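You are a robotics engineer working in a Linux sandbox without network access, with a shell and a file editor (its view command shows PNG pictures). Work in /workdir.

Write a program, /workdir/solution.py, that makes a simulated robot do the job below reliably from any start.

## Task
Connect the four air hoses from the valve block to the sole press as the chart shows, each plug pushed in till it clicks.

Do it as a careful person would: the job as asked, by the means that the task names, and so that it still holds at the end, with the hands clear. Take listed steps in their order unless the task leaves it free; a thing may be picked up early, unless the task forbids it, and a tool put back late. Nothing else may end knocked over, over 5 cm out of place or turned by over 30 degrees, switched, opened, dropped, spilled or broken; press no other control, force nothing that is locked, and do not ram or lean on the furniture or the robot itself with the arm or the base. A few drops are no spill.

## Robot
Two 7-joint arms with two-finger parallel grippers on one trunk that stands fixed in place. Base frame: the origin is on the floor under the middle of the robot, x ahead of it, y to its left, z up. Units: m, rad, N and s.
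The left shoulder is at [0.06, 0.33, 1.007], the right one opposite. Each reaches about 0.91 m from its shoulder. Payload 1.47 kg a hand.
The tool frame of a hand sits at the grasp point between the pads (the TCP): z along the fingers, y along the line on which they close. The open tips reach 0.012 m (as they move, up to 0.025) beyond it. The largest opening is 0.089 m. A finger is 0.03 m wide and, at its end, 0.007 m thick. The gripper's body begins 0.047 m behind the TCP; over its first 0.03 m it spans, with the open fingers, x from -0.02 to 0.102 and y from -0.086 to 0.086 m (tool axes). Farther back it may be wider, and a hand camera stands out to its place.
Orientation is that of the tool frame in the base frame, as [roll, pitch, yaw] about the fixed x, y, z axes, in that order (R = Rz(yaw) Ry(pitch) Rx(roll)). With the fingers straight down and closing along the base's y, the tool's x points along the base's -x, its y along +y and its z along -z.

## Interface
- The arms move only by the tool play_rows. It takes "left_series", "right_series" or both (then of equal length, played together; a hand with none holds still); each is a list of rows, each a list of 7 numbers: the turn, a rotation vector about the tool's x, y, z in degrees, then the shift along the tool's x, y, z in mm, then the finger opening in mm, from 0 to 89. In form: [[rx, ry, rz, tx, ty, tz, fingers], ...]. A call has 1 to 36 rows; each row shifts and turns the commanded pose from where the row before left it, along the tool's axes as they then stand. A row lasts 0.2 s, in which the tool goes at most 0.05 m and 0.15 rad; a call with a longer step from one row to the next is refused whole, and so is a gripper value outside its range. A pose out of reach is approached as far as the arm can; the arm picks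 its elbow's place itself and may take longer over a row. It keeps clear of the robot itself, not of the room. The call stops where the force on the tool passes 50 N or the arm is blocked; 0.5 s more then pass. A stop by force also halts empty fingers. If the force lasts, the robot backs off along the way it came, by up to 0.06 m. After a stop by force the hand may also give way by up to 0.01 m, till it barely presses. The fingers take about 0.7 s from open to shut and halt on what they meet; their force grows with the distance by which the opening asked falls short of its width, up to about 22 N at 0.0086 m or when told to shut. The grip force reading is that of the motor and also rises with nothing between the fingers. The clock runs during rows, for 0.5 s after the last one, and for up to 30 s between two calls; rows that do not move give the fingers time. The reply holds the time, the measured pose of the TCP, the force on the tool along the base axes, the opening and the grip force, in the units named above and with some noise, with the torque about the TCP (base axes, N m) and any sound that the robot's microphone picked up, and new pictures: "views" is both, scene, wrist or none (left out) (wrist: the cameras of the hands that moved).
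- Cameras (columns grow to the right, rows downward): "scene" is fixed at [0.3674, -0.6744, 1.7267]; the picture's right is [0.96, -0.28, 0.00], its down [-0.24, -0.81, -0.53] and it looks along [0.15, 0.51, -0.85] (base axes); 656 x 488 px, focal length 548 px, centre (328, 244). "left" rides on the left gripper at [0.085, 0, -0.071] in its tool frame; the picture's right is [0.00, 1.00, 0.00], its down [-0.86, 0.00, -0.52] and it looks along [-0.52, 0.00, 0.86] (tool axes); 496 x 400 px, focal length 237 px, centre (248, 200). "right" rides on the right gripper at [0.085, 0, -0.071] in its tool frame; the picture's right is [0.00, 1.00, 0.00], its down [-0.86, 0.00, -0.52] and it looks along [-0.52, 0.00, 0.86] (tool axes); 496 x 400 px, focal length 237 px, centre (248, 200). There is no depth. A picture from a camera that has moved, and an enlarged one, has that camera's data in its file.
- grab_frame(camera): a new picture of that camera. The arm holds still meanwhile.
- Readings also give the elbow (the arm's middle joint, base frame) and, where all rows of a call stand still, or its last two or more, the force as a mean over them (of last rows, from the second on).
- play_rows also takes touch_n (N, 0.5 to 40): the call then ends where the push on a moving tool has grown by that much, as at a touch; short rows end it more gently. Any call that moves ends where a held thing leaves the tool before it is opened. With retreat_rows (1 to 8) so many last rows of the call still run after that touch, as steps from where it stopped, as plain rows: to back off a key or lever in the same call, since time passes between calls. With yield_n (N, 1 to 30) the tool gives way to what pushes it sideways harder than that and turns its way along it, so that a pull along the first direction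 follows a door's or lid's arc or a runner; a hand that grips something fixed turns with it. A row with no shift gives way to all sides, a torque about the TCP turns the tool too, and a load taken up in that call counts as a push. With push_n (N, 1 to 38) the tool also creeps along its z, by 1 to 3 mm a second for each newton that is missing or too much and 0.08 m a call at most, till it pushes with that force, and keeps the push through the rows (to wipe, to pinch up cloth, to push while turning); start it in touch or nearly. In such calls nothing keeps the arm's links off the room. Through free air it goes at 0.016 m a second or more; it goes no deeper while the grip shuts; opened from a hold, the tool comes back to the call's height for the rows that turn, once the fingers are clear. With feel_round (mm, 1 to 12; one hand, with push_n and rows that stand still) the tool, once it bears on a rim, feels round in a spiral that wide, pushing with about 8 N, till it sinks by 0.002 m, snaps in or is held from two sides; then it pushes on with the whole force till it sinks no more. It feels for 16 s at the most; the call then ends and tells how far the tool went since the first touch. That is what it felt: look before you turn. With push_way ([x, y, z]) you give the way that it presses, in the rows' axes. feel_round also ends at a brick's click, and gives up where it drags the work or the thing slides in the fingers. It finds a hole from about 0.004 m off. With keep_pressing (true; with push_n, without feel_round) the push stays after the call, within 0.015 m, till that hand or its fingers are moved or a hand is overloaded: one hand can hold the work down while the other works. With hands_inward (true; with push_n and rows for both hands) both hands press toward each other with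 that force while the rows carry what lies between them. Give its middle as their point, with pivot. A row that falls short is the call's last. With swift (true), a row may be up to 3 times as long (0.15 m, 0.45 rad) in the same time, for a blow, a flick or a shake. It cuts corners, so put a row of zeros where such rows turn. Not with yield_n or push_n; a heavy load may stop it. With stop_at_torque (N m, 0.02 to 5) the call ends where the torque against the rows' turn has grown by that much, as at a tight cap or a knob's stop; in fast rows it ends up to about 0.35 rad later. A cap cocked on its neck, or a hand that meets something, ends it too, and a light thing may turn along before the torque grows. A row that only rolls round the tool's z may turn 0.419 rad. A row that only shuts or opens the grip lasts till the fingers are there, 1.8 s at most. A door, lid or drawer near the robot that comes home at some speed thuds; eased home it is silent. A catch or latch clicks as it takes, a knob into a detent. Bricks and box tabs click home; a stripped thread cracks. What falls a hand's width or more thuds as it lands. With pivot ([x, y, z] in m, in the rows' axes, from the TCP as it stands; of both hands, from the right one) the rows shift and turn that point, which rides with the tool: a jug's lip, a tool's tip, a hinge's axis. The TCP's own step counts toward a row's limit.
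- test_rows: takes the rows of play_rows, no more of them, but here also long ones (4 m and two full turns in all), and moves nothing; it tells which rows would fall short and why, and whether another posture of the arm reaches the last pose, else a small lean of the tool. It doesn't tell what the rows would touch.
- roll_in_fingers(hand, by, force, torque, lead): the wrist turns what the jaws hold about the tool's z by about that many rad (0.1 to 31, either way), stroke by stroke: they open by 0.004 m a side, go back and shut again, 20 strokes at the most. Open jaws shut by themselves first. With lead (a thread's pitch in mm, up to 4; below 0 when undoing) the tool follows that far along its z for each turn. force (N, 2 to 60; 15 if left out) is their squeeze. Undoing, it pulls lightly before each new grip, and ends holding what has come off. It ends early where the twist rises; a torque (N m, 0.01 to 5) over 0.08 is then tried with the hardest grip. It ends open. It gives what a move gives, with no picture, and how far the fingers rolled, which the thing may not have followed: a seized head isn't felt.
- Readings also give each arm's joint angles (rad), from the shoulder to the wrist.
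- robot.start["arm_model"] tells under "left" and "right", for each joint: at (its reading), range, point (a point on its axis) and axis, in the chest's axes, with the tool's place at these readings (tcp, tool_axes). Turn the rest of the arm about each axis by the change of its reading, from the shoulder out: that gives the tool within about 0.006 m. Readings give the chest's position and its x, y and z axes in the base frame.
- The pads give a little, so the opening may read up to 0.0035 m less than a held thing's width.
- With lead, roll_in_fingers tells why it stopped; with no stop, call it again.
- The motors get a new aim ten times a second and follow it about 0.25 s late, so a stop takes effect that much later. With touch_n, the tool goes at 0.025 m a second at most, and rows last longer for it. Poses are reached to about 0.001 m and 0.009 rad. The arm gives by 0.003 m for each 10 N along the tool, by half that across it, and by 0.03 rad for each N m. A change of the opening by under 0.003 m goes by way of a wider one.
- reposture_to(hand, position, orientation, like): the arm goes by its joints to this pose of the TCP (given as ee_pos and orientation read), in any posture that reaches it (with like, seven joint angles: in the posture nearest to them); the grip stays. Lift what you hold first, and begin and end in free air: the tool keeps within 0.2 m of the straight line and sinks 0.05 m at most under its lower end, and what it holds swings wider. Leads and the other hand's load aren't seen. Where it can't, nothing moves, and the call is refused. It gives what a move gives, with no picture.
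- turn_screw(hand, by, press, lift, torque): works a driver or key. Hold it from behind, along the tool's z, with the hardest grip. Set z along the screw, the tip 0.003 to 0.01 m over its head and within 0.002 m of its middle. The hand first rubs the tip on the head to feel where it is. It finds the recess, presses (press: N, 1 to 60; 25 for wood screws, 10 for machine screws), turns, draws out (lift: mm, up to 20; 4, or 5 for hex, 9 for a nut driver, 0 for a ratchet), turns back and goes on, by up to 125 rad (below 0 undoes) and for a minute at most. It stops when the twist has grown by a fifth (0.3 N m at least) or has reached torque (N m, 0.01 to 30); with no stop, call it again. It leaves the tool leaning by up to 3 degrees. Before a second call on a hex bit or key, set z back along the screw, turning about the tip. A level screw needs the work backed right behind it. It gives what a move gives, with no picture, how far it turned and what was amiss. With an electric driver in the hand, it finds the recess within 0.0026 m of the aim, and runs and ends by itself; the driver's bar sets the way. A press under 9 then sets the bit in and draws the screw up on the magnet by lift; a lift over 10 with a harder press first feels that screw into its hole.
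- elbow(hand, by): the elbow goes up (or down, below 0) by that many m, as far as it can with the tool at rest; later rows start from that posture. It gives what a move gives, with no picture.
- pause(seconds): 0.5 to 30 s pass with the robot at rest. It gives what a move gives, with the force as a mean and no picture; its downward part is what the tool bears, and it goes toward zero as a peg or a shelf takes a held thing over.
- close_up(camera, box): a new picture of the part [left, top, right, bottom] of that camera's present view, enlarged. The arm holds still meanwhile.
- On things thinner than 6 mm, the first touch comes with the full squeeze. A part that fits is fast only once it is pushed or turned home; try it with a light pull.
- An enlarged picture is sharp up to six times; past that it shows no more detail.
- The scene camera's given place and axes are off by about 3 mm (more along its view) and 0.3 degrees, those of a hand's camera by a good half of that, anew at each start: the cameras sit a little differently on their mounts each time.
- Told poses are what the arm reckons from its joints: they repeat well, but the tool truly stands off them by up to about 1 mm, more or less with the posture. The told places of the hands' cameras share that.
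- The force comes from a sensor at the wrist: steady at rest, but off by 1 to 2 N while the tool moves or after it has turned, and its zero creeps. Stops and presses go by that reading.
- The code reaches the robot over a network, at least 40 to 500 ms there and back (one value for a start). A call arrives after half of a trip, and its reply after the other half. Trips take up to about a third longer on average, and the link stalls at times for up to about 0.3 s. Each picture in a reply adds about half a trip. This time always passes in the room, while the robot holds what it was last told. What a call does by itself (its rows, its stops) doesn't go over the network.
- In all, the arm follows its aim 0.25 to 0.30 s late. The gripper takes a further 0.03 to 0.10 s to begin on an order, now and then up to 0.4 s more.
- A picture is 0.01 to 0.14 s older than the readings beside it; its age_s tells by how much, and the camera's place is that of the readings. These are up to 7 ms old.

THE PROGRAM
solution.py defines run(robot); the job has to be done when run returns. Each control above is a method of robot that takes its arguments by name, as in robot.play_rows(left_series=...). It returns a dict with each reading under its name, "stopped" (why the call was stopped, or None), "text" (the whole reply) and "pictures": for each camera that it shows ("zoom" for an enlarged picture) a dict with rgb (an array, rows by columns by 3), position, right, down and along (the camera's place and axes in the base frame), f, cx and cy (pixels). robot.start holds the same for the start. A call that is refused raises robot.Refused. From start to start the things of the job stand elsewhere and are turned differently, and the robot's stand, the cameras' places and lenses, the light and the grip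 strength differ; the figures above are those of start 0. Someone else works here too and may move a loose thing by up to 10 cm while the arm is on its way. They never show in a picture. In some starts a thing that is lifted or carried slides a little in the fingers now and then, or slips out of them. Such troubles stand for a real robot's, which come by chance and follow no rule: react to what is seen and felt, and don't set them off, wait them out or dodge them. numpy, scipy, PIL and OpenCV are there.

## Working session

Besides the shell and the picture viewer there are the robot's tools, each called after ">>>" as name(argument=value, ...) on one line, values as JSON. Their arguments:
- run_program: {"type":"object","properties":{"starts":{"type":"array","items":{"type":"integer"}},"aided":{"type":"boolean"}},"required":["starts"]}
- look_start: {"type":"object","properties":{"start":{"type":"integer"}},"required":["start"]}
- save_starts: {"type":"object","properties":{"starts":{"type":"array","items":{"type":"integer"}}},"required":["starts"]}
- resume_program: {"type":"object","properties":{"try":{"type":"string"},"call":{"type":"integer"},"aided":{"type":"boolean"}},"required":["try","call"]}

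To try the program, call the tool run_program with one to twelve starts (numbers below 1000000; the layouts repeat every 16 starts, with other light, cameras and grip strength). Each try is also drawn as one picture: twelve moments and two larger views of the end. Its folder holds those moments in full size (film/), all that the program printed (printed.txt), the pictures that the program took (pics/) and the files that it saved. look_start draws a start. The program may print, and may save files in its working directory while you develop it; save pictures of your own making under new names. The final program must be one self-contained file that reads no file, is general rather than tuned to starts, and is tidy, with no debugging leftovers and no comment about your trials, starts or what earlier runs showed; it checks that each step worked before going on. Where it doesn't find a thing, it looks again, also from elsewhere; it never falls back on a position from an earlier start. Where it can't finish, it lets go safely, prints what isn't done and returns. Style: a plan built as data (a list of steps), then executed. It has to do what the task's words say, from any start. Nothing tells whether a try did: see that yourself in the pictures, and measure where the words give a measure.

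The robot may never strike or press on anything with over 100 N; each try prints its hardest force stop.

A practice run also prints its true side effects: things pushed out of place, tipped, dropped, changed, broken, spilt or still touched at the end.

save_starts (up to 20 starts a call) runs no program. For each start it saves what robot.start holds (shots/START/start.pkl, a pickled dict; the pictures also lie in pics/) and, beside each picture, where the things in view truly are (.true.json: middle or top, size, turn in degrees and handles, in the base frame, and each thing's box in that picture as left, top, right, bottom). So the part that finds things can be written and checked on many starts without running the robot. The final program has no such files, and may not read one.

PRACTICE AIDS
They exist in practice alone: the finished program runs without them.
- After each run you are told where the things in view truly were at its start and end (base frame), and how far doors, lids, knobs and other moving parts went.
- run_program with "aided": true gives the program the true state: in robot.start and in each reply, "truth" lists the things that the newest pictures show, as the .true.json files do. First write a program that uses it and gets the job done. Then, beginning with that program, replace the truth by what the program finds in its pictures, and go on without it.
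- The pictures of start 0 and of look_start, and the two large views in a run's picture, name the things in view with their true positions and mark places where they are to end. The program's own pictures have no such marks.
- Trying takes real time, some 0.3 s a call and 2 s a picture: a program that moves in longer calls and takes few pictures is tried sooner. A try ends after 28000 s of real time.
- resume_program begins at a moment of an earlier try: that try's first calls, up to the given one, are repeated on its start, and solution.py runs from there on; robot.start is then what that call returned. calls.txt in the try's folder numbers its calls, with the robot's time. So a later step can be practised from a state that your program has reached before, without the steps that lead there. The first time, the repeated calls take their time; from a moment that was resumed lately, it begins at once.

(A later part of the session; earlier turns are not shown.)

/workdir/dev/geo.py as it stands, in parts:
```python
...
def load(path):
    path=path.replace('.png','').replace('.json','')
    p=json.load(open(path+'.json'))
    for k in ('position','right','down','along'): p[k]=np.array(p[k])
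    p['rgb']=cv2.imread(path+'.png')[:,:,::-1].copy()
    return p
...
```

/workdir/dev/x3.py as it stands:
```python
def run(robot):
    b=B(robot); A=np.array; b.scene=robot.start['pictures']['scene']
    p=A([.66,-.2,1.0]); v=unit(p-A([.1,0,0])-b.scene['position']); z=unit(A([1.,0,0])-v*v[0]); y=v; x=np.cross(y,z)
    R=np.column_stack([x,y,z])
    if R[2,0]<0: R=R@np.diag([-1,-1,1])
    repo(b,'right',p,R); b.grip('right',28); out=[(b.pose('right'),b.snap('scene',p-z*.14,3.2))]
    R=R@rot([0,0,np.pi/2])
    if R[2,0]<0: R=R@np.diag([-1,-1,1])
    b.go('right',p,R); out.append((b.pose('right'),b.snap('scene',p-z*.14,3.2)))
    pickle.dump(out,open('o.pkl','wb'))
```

View /workdir/pics/a.png

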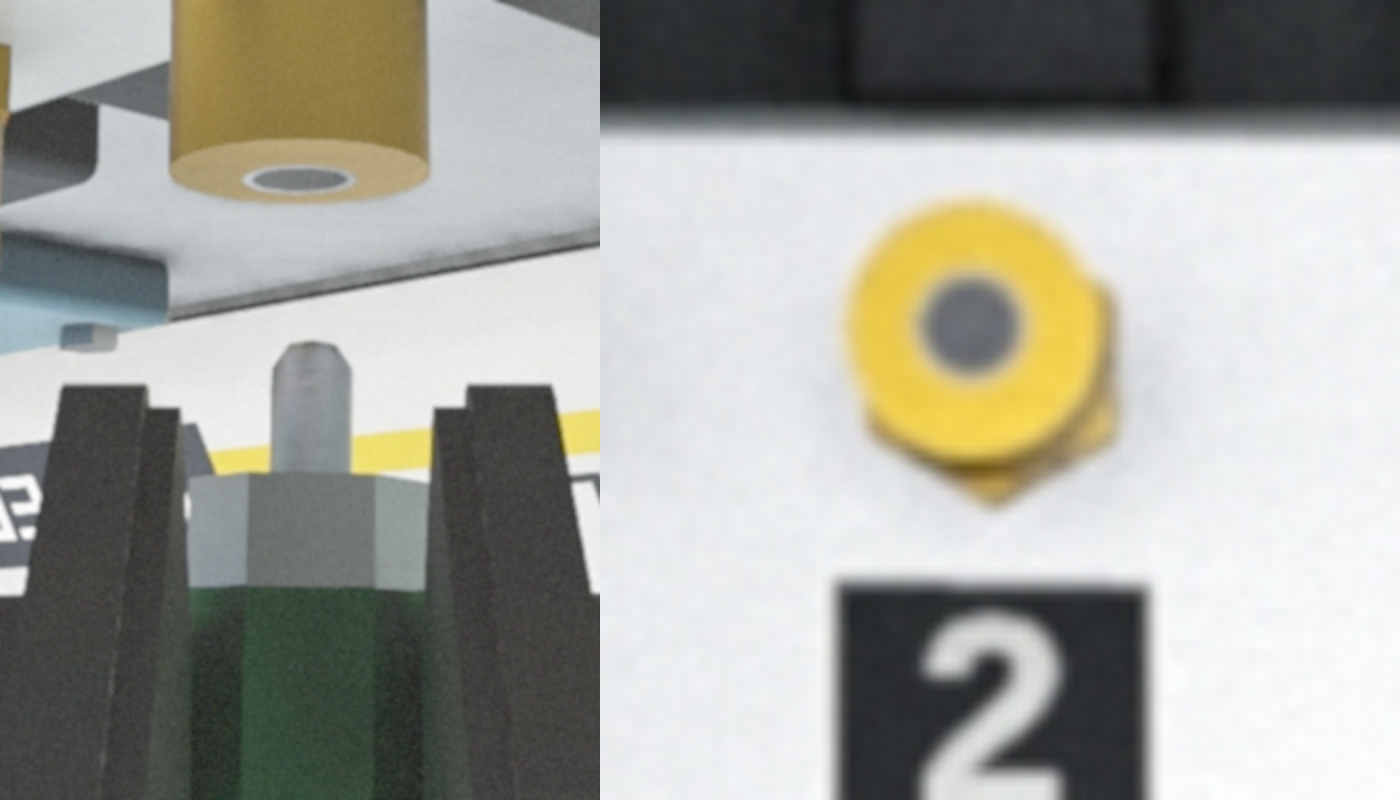

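```bash
cd /workdir; cat > dev/p1_geo.py <<'E'
"""Connect the four air hoses between the valve block and the sole press as the chart shows.

The plugs lie flat and the sockets point up. A hand therefore takes a plug leaning back over the
hose, swings it upright, lines the pin up with the socket by its own camera and pushes until the
latch is heard. Lengths are in metres, angles in radians and forces in newtons.
"""
import itertools
from collections import namedtuple

import cv2
import numpy as np
from scipy.optimize import least_squares
from scipy.spatial.transform import Rotation

HANDS = ("left", "right")
COLOURS = ("green", "red", "blue", "yellow")
AHEAD, LEFT, UP = np.eye(3)
BENCH_GUESS = 0.74          # a standard bench; its real height is measured

# A plug, along its own z from the middle of the coloured hexagon toward the pin.
BODY, COLLAR, TIP, BOOT = 0.0115, 0.0185, 0.0285, -0.0195
FLAT, CORNER, PIN = 0.007, 0.00808, 0.0027      # radii
HOSE_RADIUS = 0.0023
SOCKET_RADIUS, RING_RADIUS, SOCKET_HEIGHT = 0.0088, 0.00385, 0.021

# The two fixtures in their own axes (x away from the worker, z up from the bench): the top of
# each socket, and their solid parts as boxes (x from, x to, y from, y to, height).
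VALVE_BLOCK = dict(
    ports={"1": (0, 0.075, 0.056), "2": (0, 0.025, 0.056),
           "3": (0, -0.025, 0.056), "4": (0, -0.075, 0.056)},
    boxes=[(-0.037, 0.019, -0.105, 0.105, 0.036), (0.019, 0.054, -0.09, 0.09, 0.033),
           (-0.02, 0.002, -0.125, 0.125, 0.006)])
SOLE_PRESS = dict(
    ports={"INNER": (0.09, 0, 0.07), "OUTER": (-0.09, 0, 0.07),
           "HEEL": (0, 0.173, 0.07), "TOE": (0, -0.142, 0.07)},
    boxes=[(-0.117, 0.134, -0.171, 0.2, 0.012), (-0.055, 0.055, -0.103, 0.133, 0.028),
           (0.05, 0.11, -0.019, 0.019, 0.05), (-0.11, -0.05, -0.019, 0.019, 0.05),
           (-0.019, 0.019, 0.133, 0.193, 0.05), (-0.019, 0.019, -0.162, -0.103, 0.05),
           (0.09, 0.175, -0.13, -0.083, 0.365)])

# The hand in tool axes.
FINGER_HALF, FINGER_END, FINGER_THICK = 0.015, 0.0248, 0.0075
WIDE_OPEN = 0.089
CAMERA_PLACE = np.array([0.085, 0, -0.071])
CAMERA_AXES = np.array([[0, 1, 0], [-0.8563, 0, -0.5165], [-0.5165, 0, 0.8563]]).T
OPEN_TIPS_SPAN = 0.104                                  # between their outer corners
OPEN_TIPS_MIDDLE = np.array([0, 0.0184, 0.1057])        # in camera axes

Pose = namedtuple("Pose", "place axes")


class Setback(Exception):
    """A step did not work; it may be tried again."""


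# ---------------------------------------------------------------- geometry

def length(v):
    return np.linalg.norm(v, axis=-1)


def unit(v):
    v = np.asarray(v, float)
    return v / np.maximum(length(v), 1e-12)[..., None]


def turn(vector):
    return cv2.Rodrigues(np.asarray(vector, float))[0]


def turn_vector(matrix):
    return cv2.Rodrigues(np.ascontiguousarray(matrix))[0][:, 0]


def heading(v):
    return np.arctan2(v[1], v[0])


def toward(angle):
    return np.array([np.cos(angle), np.sin(angle), 0.0])


def wrap(angle):
    return (angle + np.pi) % (2 * np.pi) - np.pi


def axes_from(z, near_x):
    z = unit(z)
    x = unit(near_x - z * (near_x @ z))
    return np.column_stack([x, np.cross(z, x), z])


def compose(a, b):
    return Pose(a.place + a.axes @ b.place, a.axes @ b.axes)


def inverse(a):
    return Pose(-a.axes.T @ a.place, a.axes.T)


def shifted(a, by):
    return Pose(a.place + by, a.axes)


def placed(a, points):
    return a.place + np.asarray(points, float) @ a.axes.T


def between(a, b, part):
    return Pose(a.place + part * (b.place - a.place),
                a.axes @ turn(part * turn_vector(a.axes.T @ b.axes)))


def subdivide(start, goals, step=0.025, swing=0.1):
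    """The poses from start through all goals, in steps no longer than step and swing."""
    poses = []
    for goal in goals:
        count = 1 + int(max(length(goal.place - start.place) / step,
                            length(turn_vector(start.axes.T @ goal.axes)) / swing))
        poses += [between(start, goal, (i + 1) / count) for i in range(count)]
        start = goal
    return poses


def looking(eye, target):
    """The tool pose that puts the hand's camera at eye, with target upright in mid picture."""
    along = unit(target - eye)
    right = unit(np.cross(-AHEAD, along))
    axes = np.column_stack([right, np.cross(along, right), along]) @ CAMERA_AXES.T
    axes = axes_from(axes[:, 2], axes[:, 0])
    return Pose(eye - axes @ CAMERA_PLACE, axes)


E
cat > dev/p2_vision.py <<'E'
# ---------------------------------------------------------------- pictures

# Hue, half its range in degrees, and the least saturation.
TINTS = dict(red=(-3, 14, 0.3), yellow=(52, 11, 0.3), green=(137, 24, 0.3), blue=(224, 15, 0.36),
             brass=(41, 13, 0.27))


class View:
    """A picture with its camera."""

    def __init__(self, shot, gains=1.0, offset=(0, 0, 0)):
        self.axes = np.column_stack([shot["right"], shot["down"], shot["along"]])
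        self.eye = np.asarray(shot["position"]) + self.axes @ offset
        self.focal = shot["f"]
        self.centre = np.array([shot["cx"], shot["cy"]]) - 0.5
        self.rgb = cv2.GaussianBlur((shot["rgb"] * gains).astype(np.float32), (0, 0), 0.7)
        self.hsv = cv2.cvtColor(self.rgb, cv2.COLOR_RGB2HSV)
        self.bright = np.ascontiguousarray(self.hsv[..., 2])
        self.size = np.array(self.bright.shape[::-1])

    def project(self, points):
        local = (points - self.eye) @ self.axes
        return self.centre + self.focal * local[..., :2] / np.maximum(local[..., 2:], 1e-3)

    def shows(self, points, border=0):
        pixels = self.project(points)
        return np.all((pixels >= border) & (pixels <= self.size - 1 - border), axis=-1)

    def ray(self, pixels):
        flat = (np.asarray(pixels) - self.centre) / self.focal
        return unit(flat @ self.axes[:, :2].T + self.axes[:, 2])

    def on_level(self, pixels, level):
        ray = self.ray(pixels)
        return self.eye + ray * (level - self.eye[2]) / np.minimum(ray[..., 2:], -1e-3)

    def grain(self, point):
        """The size of a pixel at that point."""
        return (point - self.eye) @ self.axes[:, 2] / self.focal

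    def tint(self, name):
        """How strongly each pixel has this colour."""
        hue, spread, least = TINTS[name]
        off = np.abs((self.hsv[..., 0] - hue + 180) % 360 - 180)
        saturation = self.hsv[..., 1]
        return (saturation * self.bright * np.clip((spread - off) / 4 + 0.5, 0, 1)
                * np.clip(2 * saturation / least - 0.8, 0, 1))

    def mask(self, name):
        tint = self.tint(name)
        nearby = cv2.dilate(tint, np.ones((5, 5)))
        vivid = self.hsv[..., 1] > TINTS[name][2]
        return ((tint > np.maximum(14, 0.35 * nearby)) & vivid).astype(np.uint8)

    def read(self, image, points):
        return sample(image, self.project(points))


def sample(image, pixels):
    grid = np.asarray(pixels, np.float32)
    flat = grid.reshape(-1, grid.shape[-2], 2)
    return cv2.remap(image.astype(np.float32), flat, None, cv2.INTER_LINEAR,
                     borderMode=cv2.BORDER_REPLICATE).reshape(grid.shape[:-1])


def blobs(mask, least=1):
    """The pixels (column, row) of each connected part of a mask."""
    count, labels, stats, _ = cv2.connectedComponentsWithStats(mask.astype(np.uint8))
    found = []
    for label in range(1, count):
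        left, top, width, height, area = stats[label]
        if area >= least:
            part = labels[top:top + height, left:left + width] == label
            found.append(np.argwhere(part)[:, ::-1] + (left, top))
    return found


def grey_gains(rgb):
    """The channel gains that take a camera's colour cast off the grey things that it sees."""
    pixels = rgb.reshape(-1, 3)[::5].astype(float)
    gains = np.ones(3)
    for tolerance in (0.25, 0.12):
        even = pixels * gains
        grey = (np.ptp(even, axis=1) < tolerance * even.max(1)) & (np.abs(even.max(1) - 155) < 85)
        if grey.any():
            gains = 1 / np.median(pixels[grey] / pixels[grey].mean(1, keepdims=True), axis=0)
    return gains


def mount_offset(views):
    """How far a hand's camera sits from its told place, judged by the open fingertips."""
    bright = np.max([view.bright for view in views], axis=0)
    view, fine, corners = views[0], 8, []
    for side in (-1, 1):
        tip = OPEN_TIPS_MIDDLE + (side * OPEN_TIPS_SPAN / 2, 0, 0)
        first = view.centre + view.focal * tip[:2] / tip[2] + (-side * 30, -14)
        rows, columns = np.mgrid[:44 * fine, :60 * fine] / fine
        patch = sample(bright, first + np.dstack([side * columns, rows]))
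        black, light = np.percentile(patch, (8, 65))
        parts = blobs(patch < black + 0.4 * (light - black), 200 * fine ** 2)
        if light < black + 50 or len(parts) != 1:
            return None
        outer = np.zeros(len(patch))
        np.maximum.at(outer, parts[0][:, 1], parts[0][:, 0])
        top = np.argmax(np.bincount(parts[0][:, 1]) > 6 * fine)
        flank = np.arange(top + 3 * fine, min(top + 17 * fine, len(patch)))
        if top == 0 or len(flank) < 8 * fine:
            return None
        line = np.polyfit(flank, outer[flank], 1)
        if abs(line[0] - 0.64) > 0.1 or np.std(outer[flank] - np.polyval(line, flank)) > 2.5:
            return None
        corners.append(first + np.array([side * np.polyval(line, top), top]) / fine)
    depth = OPEN_TIPS_SPAN * view.focal / (corners[1][0] - corners[0][0])
    middle = (np.mean(corners, axis=0) - view.centre) / view.focal
    return OPEN_TIPS_MIDDLE - depth * np.r_[middle, 1] if abs(corners[0][1] - corners[1][1]) < 2.5 else None


# ---------------------------------------------------------------- finding the fixtures

def spot_fixture(view, fixture, bench):
    """The rough pose of a fixture from the pattern of its brass sockets, or None."""
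    pattern = np.array(list(fixture["ports"].values()))
    level = bench + pattern[0, 2] - SOCKET_HEIGHT / 2
    spots = []
    for blob in blobs(cv2.morphologyEx(view.mask("brass"), cv2.MORPH_CLOSE, np.ones((2, 2))), 6):
        spot = view.on_level(blob.mean(0), level)
        if 0.009 < (np.ptp(blob, axis=0).max() + 1) * view.grain(spot) < 0.045:
            spots.append(spot)
    best, least = None, 0.008
    span = pattern[-1] - pattern[0]
    for first, last in itertools.permutations(spots, 2):
        yaw = wrap(heading(last - first) - heading(span))
        if abs(length(last - first) - length(span)) > 0.015 or abs(yaw) > np.pi / 3:
            continue
        axes = turn(yaw * UP)
        pose = Pose((first + last - axes @ (pattern[0] + pattern[-1])) / 2, axes)
        miss = length(placed(pose, pattern)[:, None] - spots).min(1).max()
        if miss < least:
            best, least = Pose(np.r_[pose.place[:2], bench], axes), miss
    return best


def socket_mouth(view, near, reach):
    """The pixel of the socket's hole nearest to a point, and how clearly it shows (up to 1)."""
    cell = 0.0005
    half = int((reach + 0.01) / cell)
    rows, columns = np.mgrid[-half:half + 1, -half:half + 1] * cell
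    grid = near + np.dstack([rows, columns, 0 * rows])
    brass = view.read(view.tint("brass"), grid)
    brass /= np.maximum(cv2.dilate(brass, np.ones((15, 15))), 30)
    radius = np.hypot(*np.mgrid[-18:19, -18:19]) * cell
    face, hole = (radius > 0.005) & (radius < 0.008), radius < 0.003
    inside = cv2.filter2D(brass, -1, hole / hole.sum())
    angle = np.arctan2(*np.mgrid[-18:19, -18:19])
    sectors = [face & (np.cos(angle - k * np.pi / 3) > 0.8) for k in range(6)]
    around = np.array([cv2.filter2D(brass, -1, sector / sector.sum()) for sector in sectors])
    score = cv2.GaussianBlur((around.min(0) + around.mean(0)) / 2 - inside, (0, 0), 1)
    best = np.unravel_index(score.argmax(), score.shape)
    return view.project(grid[best]), score[best]


def measure_fixture(view, fixture, rough):
    """The pose of a fixture, with the bench's height, from the holes of its sockets, or None."""
    pattern = np.array(list(fixture["ports"].values()))
    mouths = [socket_mouth(view, port, 0.018) for port in placed(rough, pattern)]
    seen = [score > 0.3 for _, score in mouths]
    if sum(seen) < 3:
        return None
    pixels = np.array([pixel for pixel, _ in mouths])[seen]

    def pose(x):
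        return Pose(rough.place + x[:3], turn(x[3] * UP) @ rough.axes)

    fit = least_squares(lambda x: (view.project(placed(pose(x), pattern[seen])) - pixels).ravel(),
                        np.zeros(4))
    return pose(fit.x) if np.abs(fit.fun).max() * view.grain(rough.place) < 0.0015 else None


# ---------------------------------------------------------------- reading the chart

def print_pattern(ink):
    """Lettering cut to its outline and scaled, so that two can be compared by a dot product."""
    left, top, width, height = cv2.boundingRect(ink.astype(np.uint8))
    if width < 3 or height < 3:
        return np.zeros(32 * 96)
    cut = ink[top:top + height, left:left + width].astype(np.float32)
    cut = cv2.GaussianBlur(cut, (0, 0), height / 12, borderType=cv2.BORDER_CONSTANT)
    cut = cv2.resize(cut, (96, 32), interpolation=cv2.INTER_AREA).ravel()
    return unit(cut - cut.mean())


def read_labels(cells, words):
    """Which of the words stands in each black cell, or None where that isn't plain."""
    seen, known = [], []
    for cell in cells:
        dark = cell < np.mean(np.percentile(cell, (5, 95)))
        parts = blobs(dark, 50)
        if not parts:
            return None
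        box = np.zeros(cell.shape, np.uint8)
        cv2.fillConvexPoly(box, cv2.convexHull(max(parts, key=len).astype(np.int32)), 1)
        seen.append(print_pattern(cv2.erode(box, np.ones((7, 7)), borderValue=0) & ~dark))
    for word in words:
        sheet = np.zeros((120, 500), np.uint8)
        cv2.putText(sheet, word, (20, 95), cv2.FONT_HERSHEY_SIMPLEX, 3, 1, 11)
        known.append(print_pattern(sheet))
    likeness = np.array(seen) @ np.array(known).T
    ranked = sorted((sum(likeness[row, k] for row, k in enumerate(order)), order)
                    for order in itertools.permutations(range(len(words))))
    (second, _), (best, order) = ranked[-2:]
    return [words[k] for k in order] if best > 0.4 * len(words) and best > second + 0.2 else None


def read_chart(view):
    """The chart's rows as (valve, hose colour, cylinder), or None."""
    bars = []
    for colour in COLOURS:
        lines = []
        for blob in blobs(view.mask(colour), 80):
            short, long = sorted(cv2.minAreaRect(blob.astype(np.float32))[1])
            if 7 * short < long < 40 * short and len(blob) > 0.7 * (short + 1) * (long + 1):
                middle = blob.mean(0)
                along = np.linalg.svd(blob - middle, full_matrices=False)[2][0]
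                along *= np.sign((view.ray(middle - along) - view.ray(middle + along)) @ LEFT)
                lines.append((len(blob), colour, [middle - along * long / 2, middle + along * long / 2]))
        if not lines:
            return None
        bars.append(max(lines, key=lambda line: line[0])[1:])
    across = bars[0][1][1] - bars[0][1][0]
    bars.sort(key=lambda bar: bar[1][0] @ (-across[1], across[0]))
    ends = np.float32([end for _, pair in bars for end in pair])
    square = np.float32([(x, 40 + 80 * row) for row in range(4) for x in (110, 430)])
    warp = cv2.findHomography(ends, square)[0]
    if warp is None or length(cv2.perspectiveTransform(ends[None], warp)[0] - square).max() > 10:
        return None
    rows = np.split(cv2.warpPerspective(view.bright, warp, (660, 320), borderValue=255), 4)
    valves = read_labels([row[:, 10:110] for row in rows], list(VALVE_BLOCK["ports"]))
    cylinders = read_labels([row[:, 430:] for row in rows], list(SOLE_PRESS["ports"]))
    if valves is None or cylinders is None:
        return None
    return list(zip(valves, [colour for colour, _ in bars], cylinders))


# ---------------------------------------------------------------- finding plugs

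def spot_plugs(view, colour, level):
    """Rough poses of the plugs of one colour, taken to lie flat with their axis at that level."""
    mask = view.mask(colour)
    fine = cv2.resize(mask.astype(np.float32), None, fx=2, fy=2, interpolation=cv2.INTER_CUBIC) > 0.5
    pixels = np.dstack(np.meshgrid(np.arange(view.size[0]), np.arange(view.size[1])))
    grain = cv2.resize(np.minimum(view.grain(view.on_level(pixels, level)), 0.004), None, fx=2, fy=2)
    thickness = cv2.distanceTransform(fine.astype(np.uint8), cv2.DIST_L2, 5) * grain / 2
    angles = np.radians(np.arange(0, 360, 4))
    along = np.array([toward(angle) for angle in angles])
    across = np.cross(UP, along)
    plugs = []
    for core in blobs(thickness > 0.0047, 3):
        centre = view.on_level((core.mean(0) - 0.5) / 2, level)
        if np.ptp(core, axis=0).max() * view.grain(centre) / 2 > 0.032:
            continue

        def mean(image, stations, sides):
            s, t = np.array(list(itertools.product(stations, sides))).T / 1000
            return view.read(image, centre + along[:, None] * s[:, None] + across[:, None] * t[:, None]).mean(1)

        light = mean(view.bright, (-6, 0, 6), (0,)).mean()
        body = mean(mask, (-10, -6, 6, 10), (-6, 0, 6))
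        clear = 1 - mean(mask, (-8, 0, 8), (-12, -10, 10, 12))
        collar = 1 - mean(mask, (18, 21, 24, 27), (-2, 0, 2))
        boot = mean(view.bright < 0.5 * light, (-18, -16, -14), (-2, 0, 2))
        hose = np.max([mean(mask, (-23, -26, -29, -32), (side,)) * (1 - abs(side) / 10)
                       for side in range(-3, 4)], axis=0)
        score = 2 * body + clear + collar + boot + hose
        best = score.argmax()
        if body[best] > 0.7 and clear[best] > 0.5 and hose[best] + boot[best] > 0.6:
            plugs.append((score[best], Pose(centre, axes_from(along[best], UP))))
    return [plug for _, plug in sorted(plugs, key=lambda pair: -pair[0])]


# ---------------------------------------------------------------- fitting shapes to edges

Edges = namedtuple("Edges", "points along inner tinted")


def edge(first, last, inner=None, count=7):
    """Points on a straight edge; with inner, the colour lies on that point's side of it."""
    first, last = np.asarray(first, float), np.asarray(last, float)
    points = first + np.linspace(0.12, 0.88, count)[:, None] * (last - first)
    return Edges(points, np.tile(unit(last - first), (count, 1)),
                 np.tile(first if inner is None else inner, (count, 1)), np.full(count, inner is not None))


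def join(edges):
    return Edges(*(np.concatenate(part) for part in zip(*edges)))


def plug_outline(eye, held=False):
    """The edges of a plug that show from eye, in its own axes; fingers shade a held one's sides."""
    faces = [toward(k * np.pi / 3) for k in range(6)]
    facing = [unit(eye - FLAT * face) @ face > 0 for face in faces]
    edges = []
    for k in range(6):
        before, after = (CORNER * toward((k + side) * np.pi / 3) for side in (-0.5, 0.5))
        if facing[k]:
            for station in (BODY, -BODY):
                edges.append(edge(before + station * UP, after + station * UP, FLAT * faces[k]))
            edges.append(edge(before + COLLAR * UP, after + COLLAR * UP, count=5))
        if facing[k] and facing[(k + 1) % 6]:
            edges.append(edge(after - BODY * UP, after + BODY * UP))
            edges.append(edge(after + BODY * UP, after + COLLAR * UP, count=5))
        elif (facing[k] or facing[(k + 1) % 6]) and not held:
            edges.append(edge(after - BODY * UP, after + BODY * UP, np.zeros(3), 14))
    if held:
        for side in (-PIN, PIN):
            rim = side * unit(np.cross(UP, eye))
            edges.append(edge(rim + (COLLAR + 0.002) * UP, rim + (TIP - 0.002) * UP))
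    return join(edges)


def socket_outline(eye):
    """The edges of a socket's brass that show from eye, from the middle of its top."""
    facing = heading(eye)
    edges = []
    for side in (-1, 1):
        rim = SOCKET_RADIUS * toward(facing + side * np.arccos(min(1, SOCKET_RADIUS / length(eye[:2]))))
        edges.append(edge(rim, rim - 0.013 * UP, -0.006 * UP, 16))
    far = facing + np.pi if eye[2] > 0 else facing
    arcs = [(SOCKET_RADIUS, far + np.linspace(-1.3, 1.3, 24), lambda point: point - 0.002 * UP)]
    if unit(eye)[2] > 0.15:
        arcs.append((RING_RADIUS, np.linspace(0, 2 * np.pi, 24, endpoint=False), lambda point: 2 * point))
    for radius, angles, inner in arcs:
        points = radius * np.array([toward(angle) for angle in angles])
        edges.append(Edges(points, unit(np.cross(UP, points)), inner(points), np.full(len(points), True)))
    return join(edges)


def trace_edges(view, tint, pose, edges, reach):
    """Search across each edge point: its pixel, the edge's normal, and whether one was found."""
    pixels = view.project(placed(pose, edges.points))
    along = unit(view.project(placed(pose, edges.points + 1e-4 * edges.along)) - pixels)
    normal = along[:, ::-1] * (1, -1)
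    inward = np.sum((view.project(placed(pose, edges.inner)) - pixels) * normal, axis=1) > 0
    normal[inward] *= -1
    span = max(3.0, reach / view.grain(pose.place))
    offsets = np.arange(-np.ceil(span) - 4, np.ceil(span) + 4.1, 0.5)
    lines = pixels[:, None] + offsets[:, None] * normal[:, None]

    def profile(image):
        return np.mean([sample(image, lines + k * along[:, None]) for k in range(-2, 3)], axis=0)

    colour, light = profile(tint), np.log(profile(view.bright) + 15)
    fall = colour[:, 6:-10] - colour[:, 10:-6]
    ends = (colour[:, 16:] < 0.45 * colour[:, :-16]) & (colour[:, :-16] > 6)
    change = np.abs(light[:, 6:-10] - light[:, 10:-6])
    tinted = edges.tinted[:, None]
    slope = np.where(tinted, fall, change)
    peak = (slope >= np.roll(slope, 1, 1)) & (slope > np.roll(slope, -1, 1))
    peak &= np.where(tinted, ends & (fall > 2), change > 0.04)
    peak[:, [0, -1]] = False
    offsets = offsets[8:-8]
    best = np.argmax(peak * np.sqrt(np.abs(slope)) * np.exp(-(offsets / span) ** 2), axis=1)
    index = np.arange(len(best))
    low, top, high = (slope[index, best + k] for k in (-1, 0, 1))
    shift = offsets[best] + 0.25 * np.clip((high - low) / np.maximum(2 * top - low - high, 1e-9), -1, 1)
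    found = peak[index, best] & view.shows(placed(pose, edges.points), 5)
    return pixels + shift[:, None] * normal, normal, found


def fit_shape(views, colour, outline, guess, doubt, reaches):
    """Fit a shape's pose to its edges in the views.

    doubt is how far guess may be off along and about its own axes. Returns the pose and, for
    each view, the share of the coloured outline that is borne out.
    """
    tints = [view.tint(colour) for view in views]
    doubt, x = np.asarray(doubt), np.zeros(6)

    def pose(x):
        return compose(guess, Pose(x[:3] * doubt[:3], turn(x[3:] * doubt[3:])))

    def misses(x, view, edges, pixels, normal, _):
        return np.sum((view.project(placed(pose(x), edges.points)) - pixels) * normal, axis=1)

    for reach in reaches:
        traces = []
        for view, tint in zip(views, tints):
            edges = outline(placed(inverse(pose(x)), view.eye))
            pixels, normal, found = trace_edges(view, tint, pose(x), edges, reach)
            traces.append((view, edges, pixels, normal, found & (edges.tinted | (reach < 0.002))))
        used = np.concatenate([trace[-1] for trace in traces])
        slack = max(0.6, 0.15 * reach / views[-1].grain(guess.place))
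        for _ in range(5):
            miss, *moved = (np.concatenate([misses(x + step, *trace) for trace in traces])
                            for step in 1e-3 * np.eye(7, 6, -1))
            slopes = (np.array(moved) - miss) * 1e3
            weighted = slopes * used / (1 + (miss / slack) ** 2)
            x = x - np.linalg.solve(weighted @ slopes.T + np.eye(6), weighted @ miss + x)
    support = [np.mean((trace[-1] & (np.abs(misses(x, *trace)) < 2))[trace[1].tinted]) for trace in traces]
    return pose(x), support


E
cat > dev/t_vis.py <<'E'
import sys,glob,pickle,json,time
exec(open('dev/p1_geo.py').read()+open('dev/p2_vision.py').read())
sys.path.insert(0,'dev'); from geo import load
def V(f,off=(0,0,0)):
    p=load(f);return View(p,grey_gains(p['rgb']),off)
def draw(v,pose,outline,scale=2,gamma=.6):
    im=cv2.resize((255*np.clip(v.rgb[:,:,::-1]/255.,0,1)**gamma).astype(np.uint8),None,fx=scale,fy=scale,interpolation=cv2.INTER_CUBIC)
    e=outline(placed(inverse(pose),v.eye))
    for (u,w),t in zip((v.project(placed(pose,e.points))+.5)*scale-.5,e.tinted): cv2.circle(im,(int(round(u)),int(round(w))),1,(255,0,255) if t else (0,255,255),-1)
    return im
if __name__=='__main__':
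  for s in list(range(32))+[48,64]:
    out=[]
    for c in('scene','left','right'):
        v=V(f'shots/{s}/pics/000_{c}');r=[spot_fixture(v,F,.74) for F in(VALVE_BLOCK,SOLE_PRESS)];ch=read_chart(v)
        out.append(' '.join('-' if x is None else '%.3f,%.3f'%tuple(x.place[:2]) for x in r)+' '+('-' if ch is None else ''.join(a+b[0]+c[0] for a,b,c in ch)))
    print(s,' | '.join(out))
  P='runs/008_start0/pics/'
  L=[V(P+n) for n in('000_left','002_left','015_left')];R=[V(P+n) for n in('000_right','005_right','007_right')]
  ol,orr=mount_offset(L),mount_offset(R);print(ol,orr,mount_offset(L[2:]),mount_offset(R[2:]))
  print(read_chart(V(P+'018_left')),read_chart(V(P+'019_zoom')))
  for n,o,F in(('016_zoom',ol,VALVE_BLOCK),('015_left',ol,VALVE_BLOCK),('008_zoom',orr,SOLE_PRESS),('007_right',orr,SOLE_PRESS)):
    v=V(P+n,o);r=spot_fixture(V(P+'000_scene'),F,.74);m=measure_fixture(v,F,r);print(n,m.place,heading(m.axes[:,0]),[socket_mouth(v,p,.018)[1].round(2) for p in placed(m,list(F['ports'].values()))])
  for n,o in(('002_left',ol),('005_right',orr)):
    v=V(P+n,o)
    for c in COLOURS: print(n,c,[(p.place.round(3).tolist(),int(np.degrees(heading(p.axes[:,2])))) for p in spot_plugs(v,c,.747)])
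E
python3 dev/t_vis.py
```

```text
0 0.662,0.173 0.718,-0.184 - | 0.663,0.168 - - | 0.659,0.166 0.715,-0.191 -
1 0.654,0.109 0.710,-0.246 - | 0.661,0.118 - - | 0.658,0.121 0.716,-0.236 -
2 0.564,0.253 0.623,-0.111 - | 0.562,0.266 - - | 0.561,0.272 0.620,-0.089 -
3 0.649,0.313 0.706,-0.045 - | 0.660,0.319 - - | 0.663,0.320 0.718,-0.037 -
4 0.605,0.218 0.660,-0.140 - | 0.608,0.220 - - | 0.607,0.220 0.665,-0.138 -
5 0.549,0.313 0.602,-0.043 - | 0.564,0.317 - - | 0.556,0.316 0.615,-0.040 -
6 0.647,0.209 0.707,-0.144 - | 0.662,0.220 0.716,-0.143 - | 0.665,0.222 0.723,-0.140 -
7 0.612,0.208 0.667,-0.148 - | 0.609,0.219 - - | 0.609,0.218 0.666,-0.142 -
8 0.654,0.172 0.710,-0.180 - | 0.663,0.165 0.720,-0.196 - | 0.662,0.170 0.718,-0.190 -
9 0.597,0.197 0.655,-0.153 - | 0.614,0.219 0.670,-0.143 - | 0.609,0.216 0.667,-0.141 -
10 0.646,0.116 0.699,-0.240 - | 0.663,0.116 - - | 0.661,0.118 0.718,-0.242 -
11 0.655,0.264 0.710,-0.094 - | 0.665,0.269 - - | 0.662,0.275 0.721,-0.090 -
12 0.596,0.274 0.650,-0.077 - | 0.611,0.267 - - | 0.609,0.270 0.670,-0.092 -
13 0.603,0.318 0.659,-0.038 - | 0.610,0.315 0.665,-0.045 - | 0.608,0.321 0.664,-0.038 -
14 0.603,0.113 0.660,-0.241 - | 0.613,0.117 0.671,-0.245 - | 0.612,0.121 0.668,-0.238 -
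15 - 0.663,-0.186 - | 0.612,0.168 0.666,-0.191 - | 0.610,0.167 0.666,-0.193 -
16 0.654,0.154 0.712,-0.197 - | 0.665,0.167 - - | 0.660,0.167 0.717,-0.192 -
17 0.664,0.113 0.722,-0.242 - | 0.662,0.119 - - | 0.665,0.128 0.722,-0.234 -
18 0.551,0.251 0.607,-0.101 - | 0.562,0.268 - - | 0.561,0.275 0.618,-0.088 -
19 0.656,0.308 0.713,-0.046 - | 0.660,0.319 0.712,-0.039 - | 0.657,0.322 0.717,-0.038 -
20 -0.172,-0.191 0.667,-0.145 - | 0.609,0.217 - - | 0.610,0.223 0.668,-0.139 -
21 0.565,0.320 0.622,-0.036 - | 0.559,0.314 0.618,-0.047 - | 0.559,0.320 0.615,-0.038 -
22 0.652,0.219 0.707,-0.138 - | 0.659,0.218 - - | 0.656,0.221 0.713,-0.137 -
23 - 0.667,-0.142 - | 0.616,0.218 - - | 0.612,0.213 0.665,-0.144 -
24 - 0.712,-0.196 - | 0.660,0.168 - - | 0.662,0.173 0.718,-0.190 -
25 - 0.667,-0.142 - | 0.612,0.216 0.665,-0.145 - | 0.611,0.219 0.667,-0.140 -
26 0.656,0.120 0.713,-0.235 - | 0.661,0.117 0.718,-0.244 - | 0.661,0.124 0.721,-0.238 -
27 0.647,0.261 0.705,-0.092 - | 0.661,0.267 - - | 0.661,0.274 0.717,-0.087 -
28 0.603,0.262 0.659,-0.096 - | 0.613,0.267 - - | 0.610,0.273 0.667,-0.089 -
29 0.599,0.318 0.656,-0.035 - | 0.613,0.317 0.667,-0.047 - | 0.611,0.328 0.668,-0.035 -
30 0.612,0.107 0.669,-0.244 - | 0.609,0.119 - - | 0.610,0.117 0.663,-0.243 -
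31 0.607,0.148 0.665,-0.201 - | 0.610,0.169 0.666,-0.190 - | 0.610,0.171 0.667,-0.190 -
48 0.649,0.164 0.705,-0.192 - | 0.660,0.170 - - | 0.661,0.163 0.717,-0.193 -
64 0.658,0.155 0.716,-0.197 - | 0.662,0.167 - - | 0.663,0.177 0.723,-0.184 -
[-0.0002 -0.0005  0.0042] [ 0.001  -0.0009 -0.0016] None [ 0.001  -0.0009 -0.0016]
None None
016_zoom [0.6538 0.1643 0.7413] -0.004408042417871958 [np.float32(0.87), np.float32(0.88), np.float32(0.88), np.float32(0.87)]
015_left [0.6535 0.1645 0.7397] -0.0034304811258475975 [np.float32(0.42), np.float32(0.43), np.float32(0.42), np.float32(0.39)]Traceback (most recent call last):
  File "/workdir/dev/t_vis.py", line 23, in <module>
    v=V(P+n,o);r=spot_fixture(V(P+'000_scene'),F,.74);m=measure_fixture(v,F,r);print(n,m.place,heading(m.axes[:,0]),[socket_mouth(v,p,.018)[1].round(2) for p in placed(m,list(F['ports'].values()))])
                                                                                       ^^^^^^^
AttributeError: 'NoneType' object has no attribute 'place'
```

```bash
cd /workdir; ls; ls dev runs; cat dev/p1_geo.py
```

```text
dev
pics
runs
shots
solution.py
start0
dev:
geo.py
mont.py
p1_geo.py
p2_vision.py
t_fing.py
t_vis.py
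x1.py
x2.py
x3.py
x_lib.py

runs:
002_start0
003_start0
004_start0
005_start0
006_start0
007_start0
008_start0
009_start0
010_start0
"""Connect the four air hoses between the valve block and the sole press as the chart shows.

The plugs lie flat and the sockets point up. A hand therefore takes a plug leaning back over the
hose, swings it upright, lines the pin up with the socket by its own camera and pushes until the
latch is heard. Lengths are in metres, angles in radians and forces in newtons.
"""
import itertools
from collections import namedtuple

import cv2
import numpy as np
from scipy.optimize import least_squares
from scipy.spatial.transform import Rotation

HANDS = ("left", "right")
COLOURS = ("green", "red", "blue", "yellow")
AHEAD, LEFT, UP = np.eye(3)
BENCH_GUESS = 0.74          # a standard bench; its real height is measured

# A plug, along its own z from the middle of the coloured hexagon toward the pin.
BODY, COLLAR, TIP, BOOT = 0.0115, 0.0185, 0.0285, -0.0195
FLAT, CORNER, PIN = 0.007, 0.00808, 0.0027      # radii
HOSE_RADIUS = 0.0023
SOCKET_RADIUS, RING_RADIUS, SOCKET_HEIGHT = 0.0088, 0.00385, 0.021

# The two fixtures in their own axes (x away from the worker, z up from the bench): the top of
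# each socket, and their solid parts as boxes (x from, x to, y from, y to, height).
VALVE_BLOCK = dict(
    ports={"1": (0, 0.075, 0.056), "2": (0, 0.025, 0.056),
           "3": (0, -0.025, 0.056), "4": (0, -0.075, 0.056)},
    boxes=[(-0.037, 0.019, -0.105, 0.105, 0.036), (0.019, 0.054, -0.09, 0.09, 0.033),
           (-0.02, 0.002, -0.125, 0.125, 0.006)])
SOLE_PRESS = dict(
    ports={"INNER": (0.09, 0, 0.07), "OUTER": (-0.09, 0, 0.07),
           "HEEL": (0, 0.173, 0.07), "TOE": (0, -0.142, 0.07)},
    boxes=[(-0.117, 0.134, -0.171, 0.2, 0.012), (-0.055, 0.055, -0.103, 0.133, 0.028),
           (0.05, 0.11, -0.019, 0.019, 0.05), (-0.11, -0.05, -0.019, 0.019, 0.05),
           (-0.019, 0.019, 0.133, 0.193, 0.05), (-0.019, 0.019, -0.162, -0.103, 0.05),
           (0.09, 0.175, -0.13, -0.083, 0.365)])

# The hand in tool axes.
FINGER_HALF, FINGER_END, FINGER_THICK = 0.015, 0.0248, 0.0075
WIDE_OPEN = 0.089
CAMERA_PLACE = np.array([0.085, 0, -0.071])
CAMERA_AXES = np.array([[0, 1, 0], [-0.8563, 0, -0.5165], [-0.5165, 0, 0.8563]]).T
OPEN_TIPS_SPAN = 0.104                                  # between their outer corners
OPEN_TIPS_MIDDLE = np.array([0, 0.0184, 0.1057])        # in camera axes

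Pose = namedtuple("Pose", "place axes")


class Setback(Exception):
    """A step did not work; it may be tried again."""


# ---------------------------------------------------------------- geometry

def length(v):
    return np.linalg.norm(v, axis=-1)


def unit(v):
    v = np.asarray(v, float)
    return v / np.maximum(length(v), 1e-12)[..., None]


def turn(vector):
    return cv2.Rodrigues(np.asarray(vector, float))[0]


def turn_vector(matrix):
    return cv2.Rodrigues(np.ascontiguousarray(matrix))[0][:, 0]


def heading(v):
    return np.arctan2(v[1], v[0])


def toward(angle):
    return np.array([np.cos(angle), np.sin(angle), 0.0])


def wrap(angle):
    return (angle + np.pi) % (2 * np.pi) - np.pi


def axes_from(z, near_x):
    z = unit(z)
    x = unit(near_x - z * (near_x @ z))
    return np.column_stack([x, np.cross(z, x), z])


def compose(a, b):
    return Pose(a.place + a.axes @ b.place, a.axes @ b.axes)


def inverse(a):
    return Pose(-a.axes.T @ a.place, a.axes.T)


def shifted(a, by):
    return Pose(a.place + by, a.axes)


def placed(a, points):
    return a.place + np.asarray(points, float) @ a.axes.T


def between(a, b, part):
    return Pose(a.place + part * (b.place - a.place),
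                a.axes @ turn(part * turn_vector(a.axes.T @ b.axes)))


def subdivide(start, goals, step=0.025, swing=0.1):
    """The poses from start through all goals, in steps no longer than step and swing."""
    poses = []
    for goal in goals:
        count = 1 + int(max(length(goal.place - start.place) / step,
                            length(turn_vector(start.axes.T @ goal.axes)) / swing))
        poses += [between(start, goal, (i + 1) / count) for i in range(count)]
        start = goal
    return poses


def looking(eye, target):
    """The tool pose that puts the hand's camera at eye, with target upright in mid picture."""
    along = unit(target - eye)
    right = unit(np.cross(-AHEAD, along))
    axes = np.column_stack([right, np.cross(along, right), along]) @ CAMERA_AXES.T
    axes = axes_from(axes[:, 2], axes[:, 0])
    return Pose(eye - axes @ CAMERA_PLACE, axes)
```

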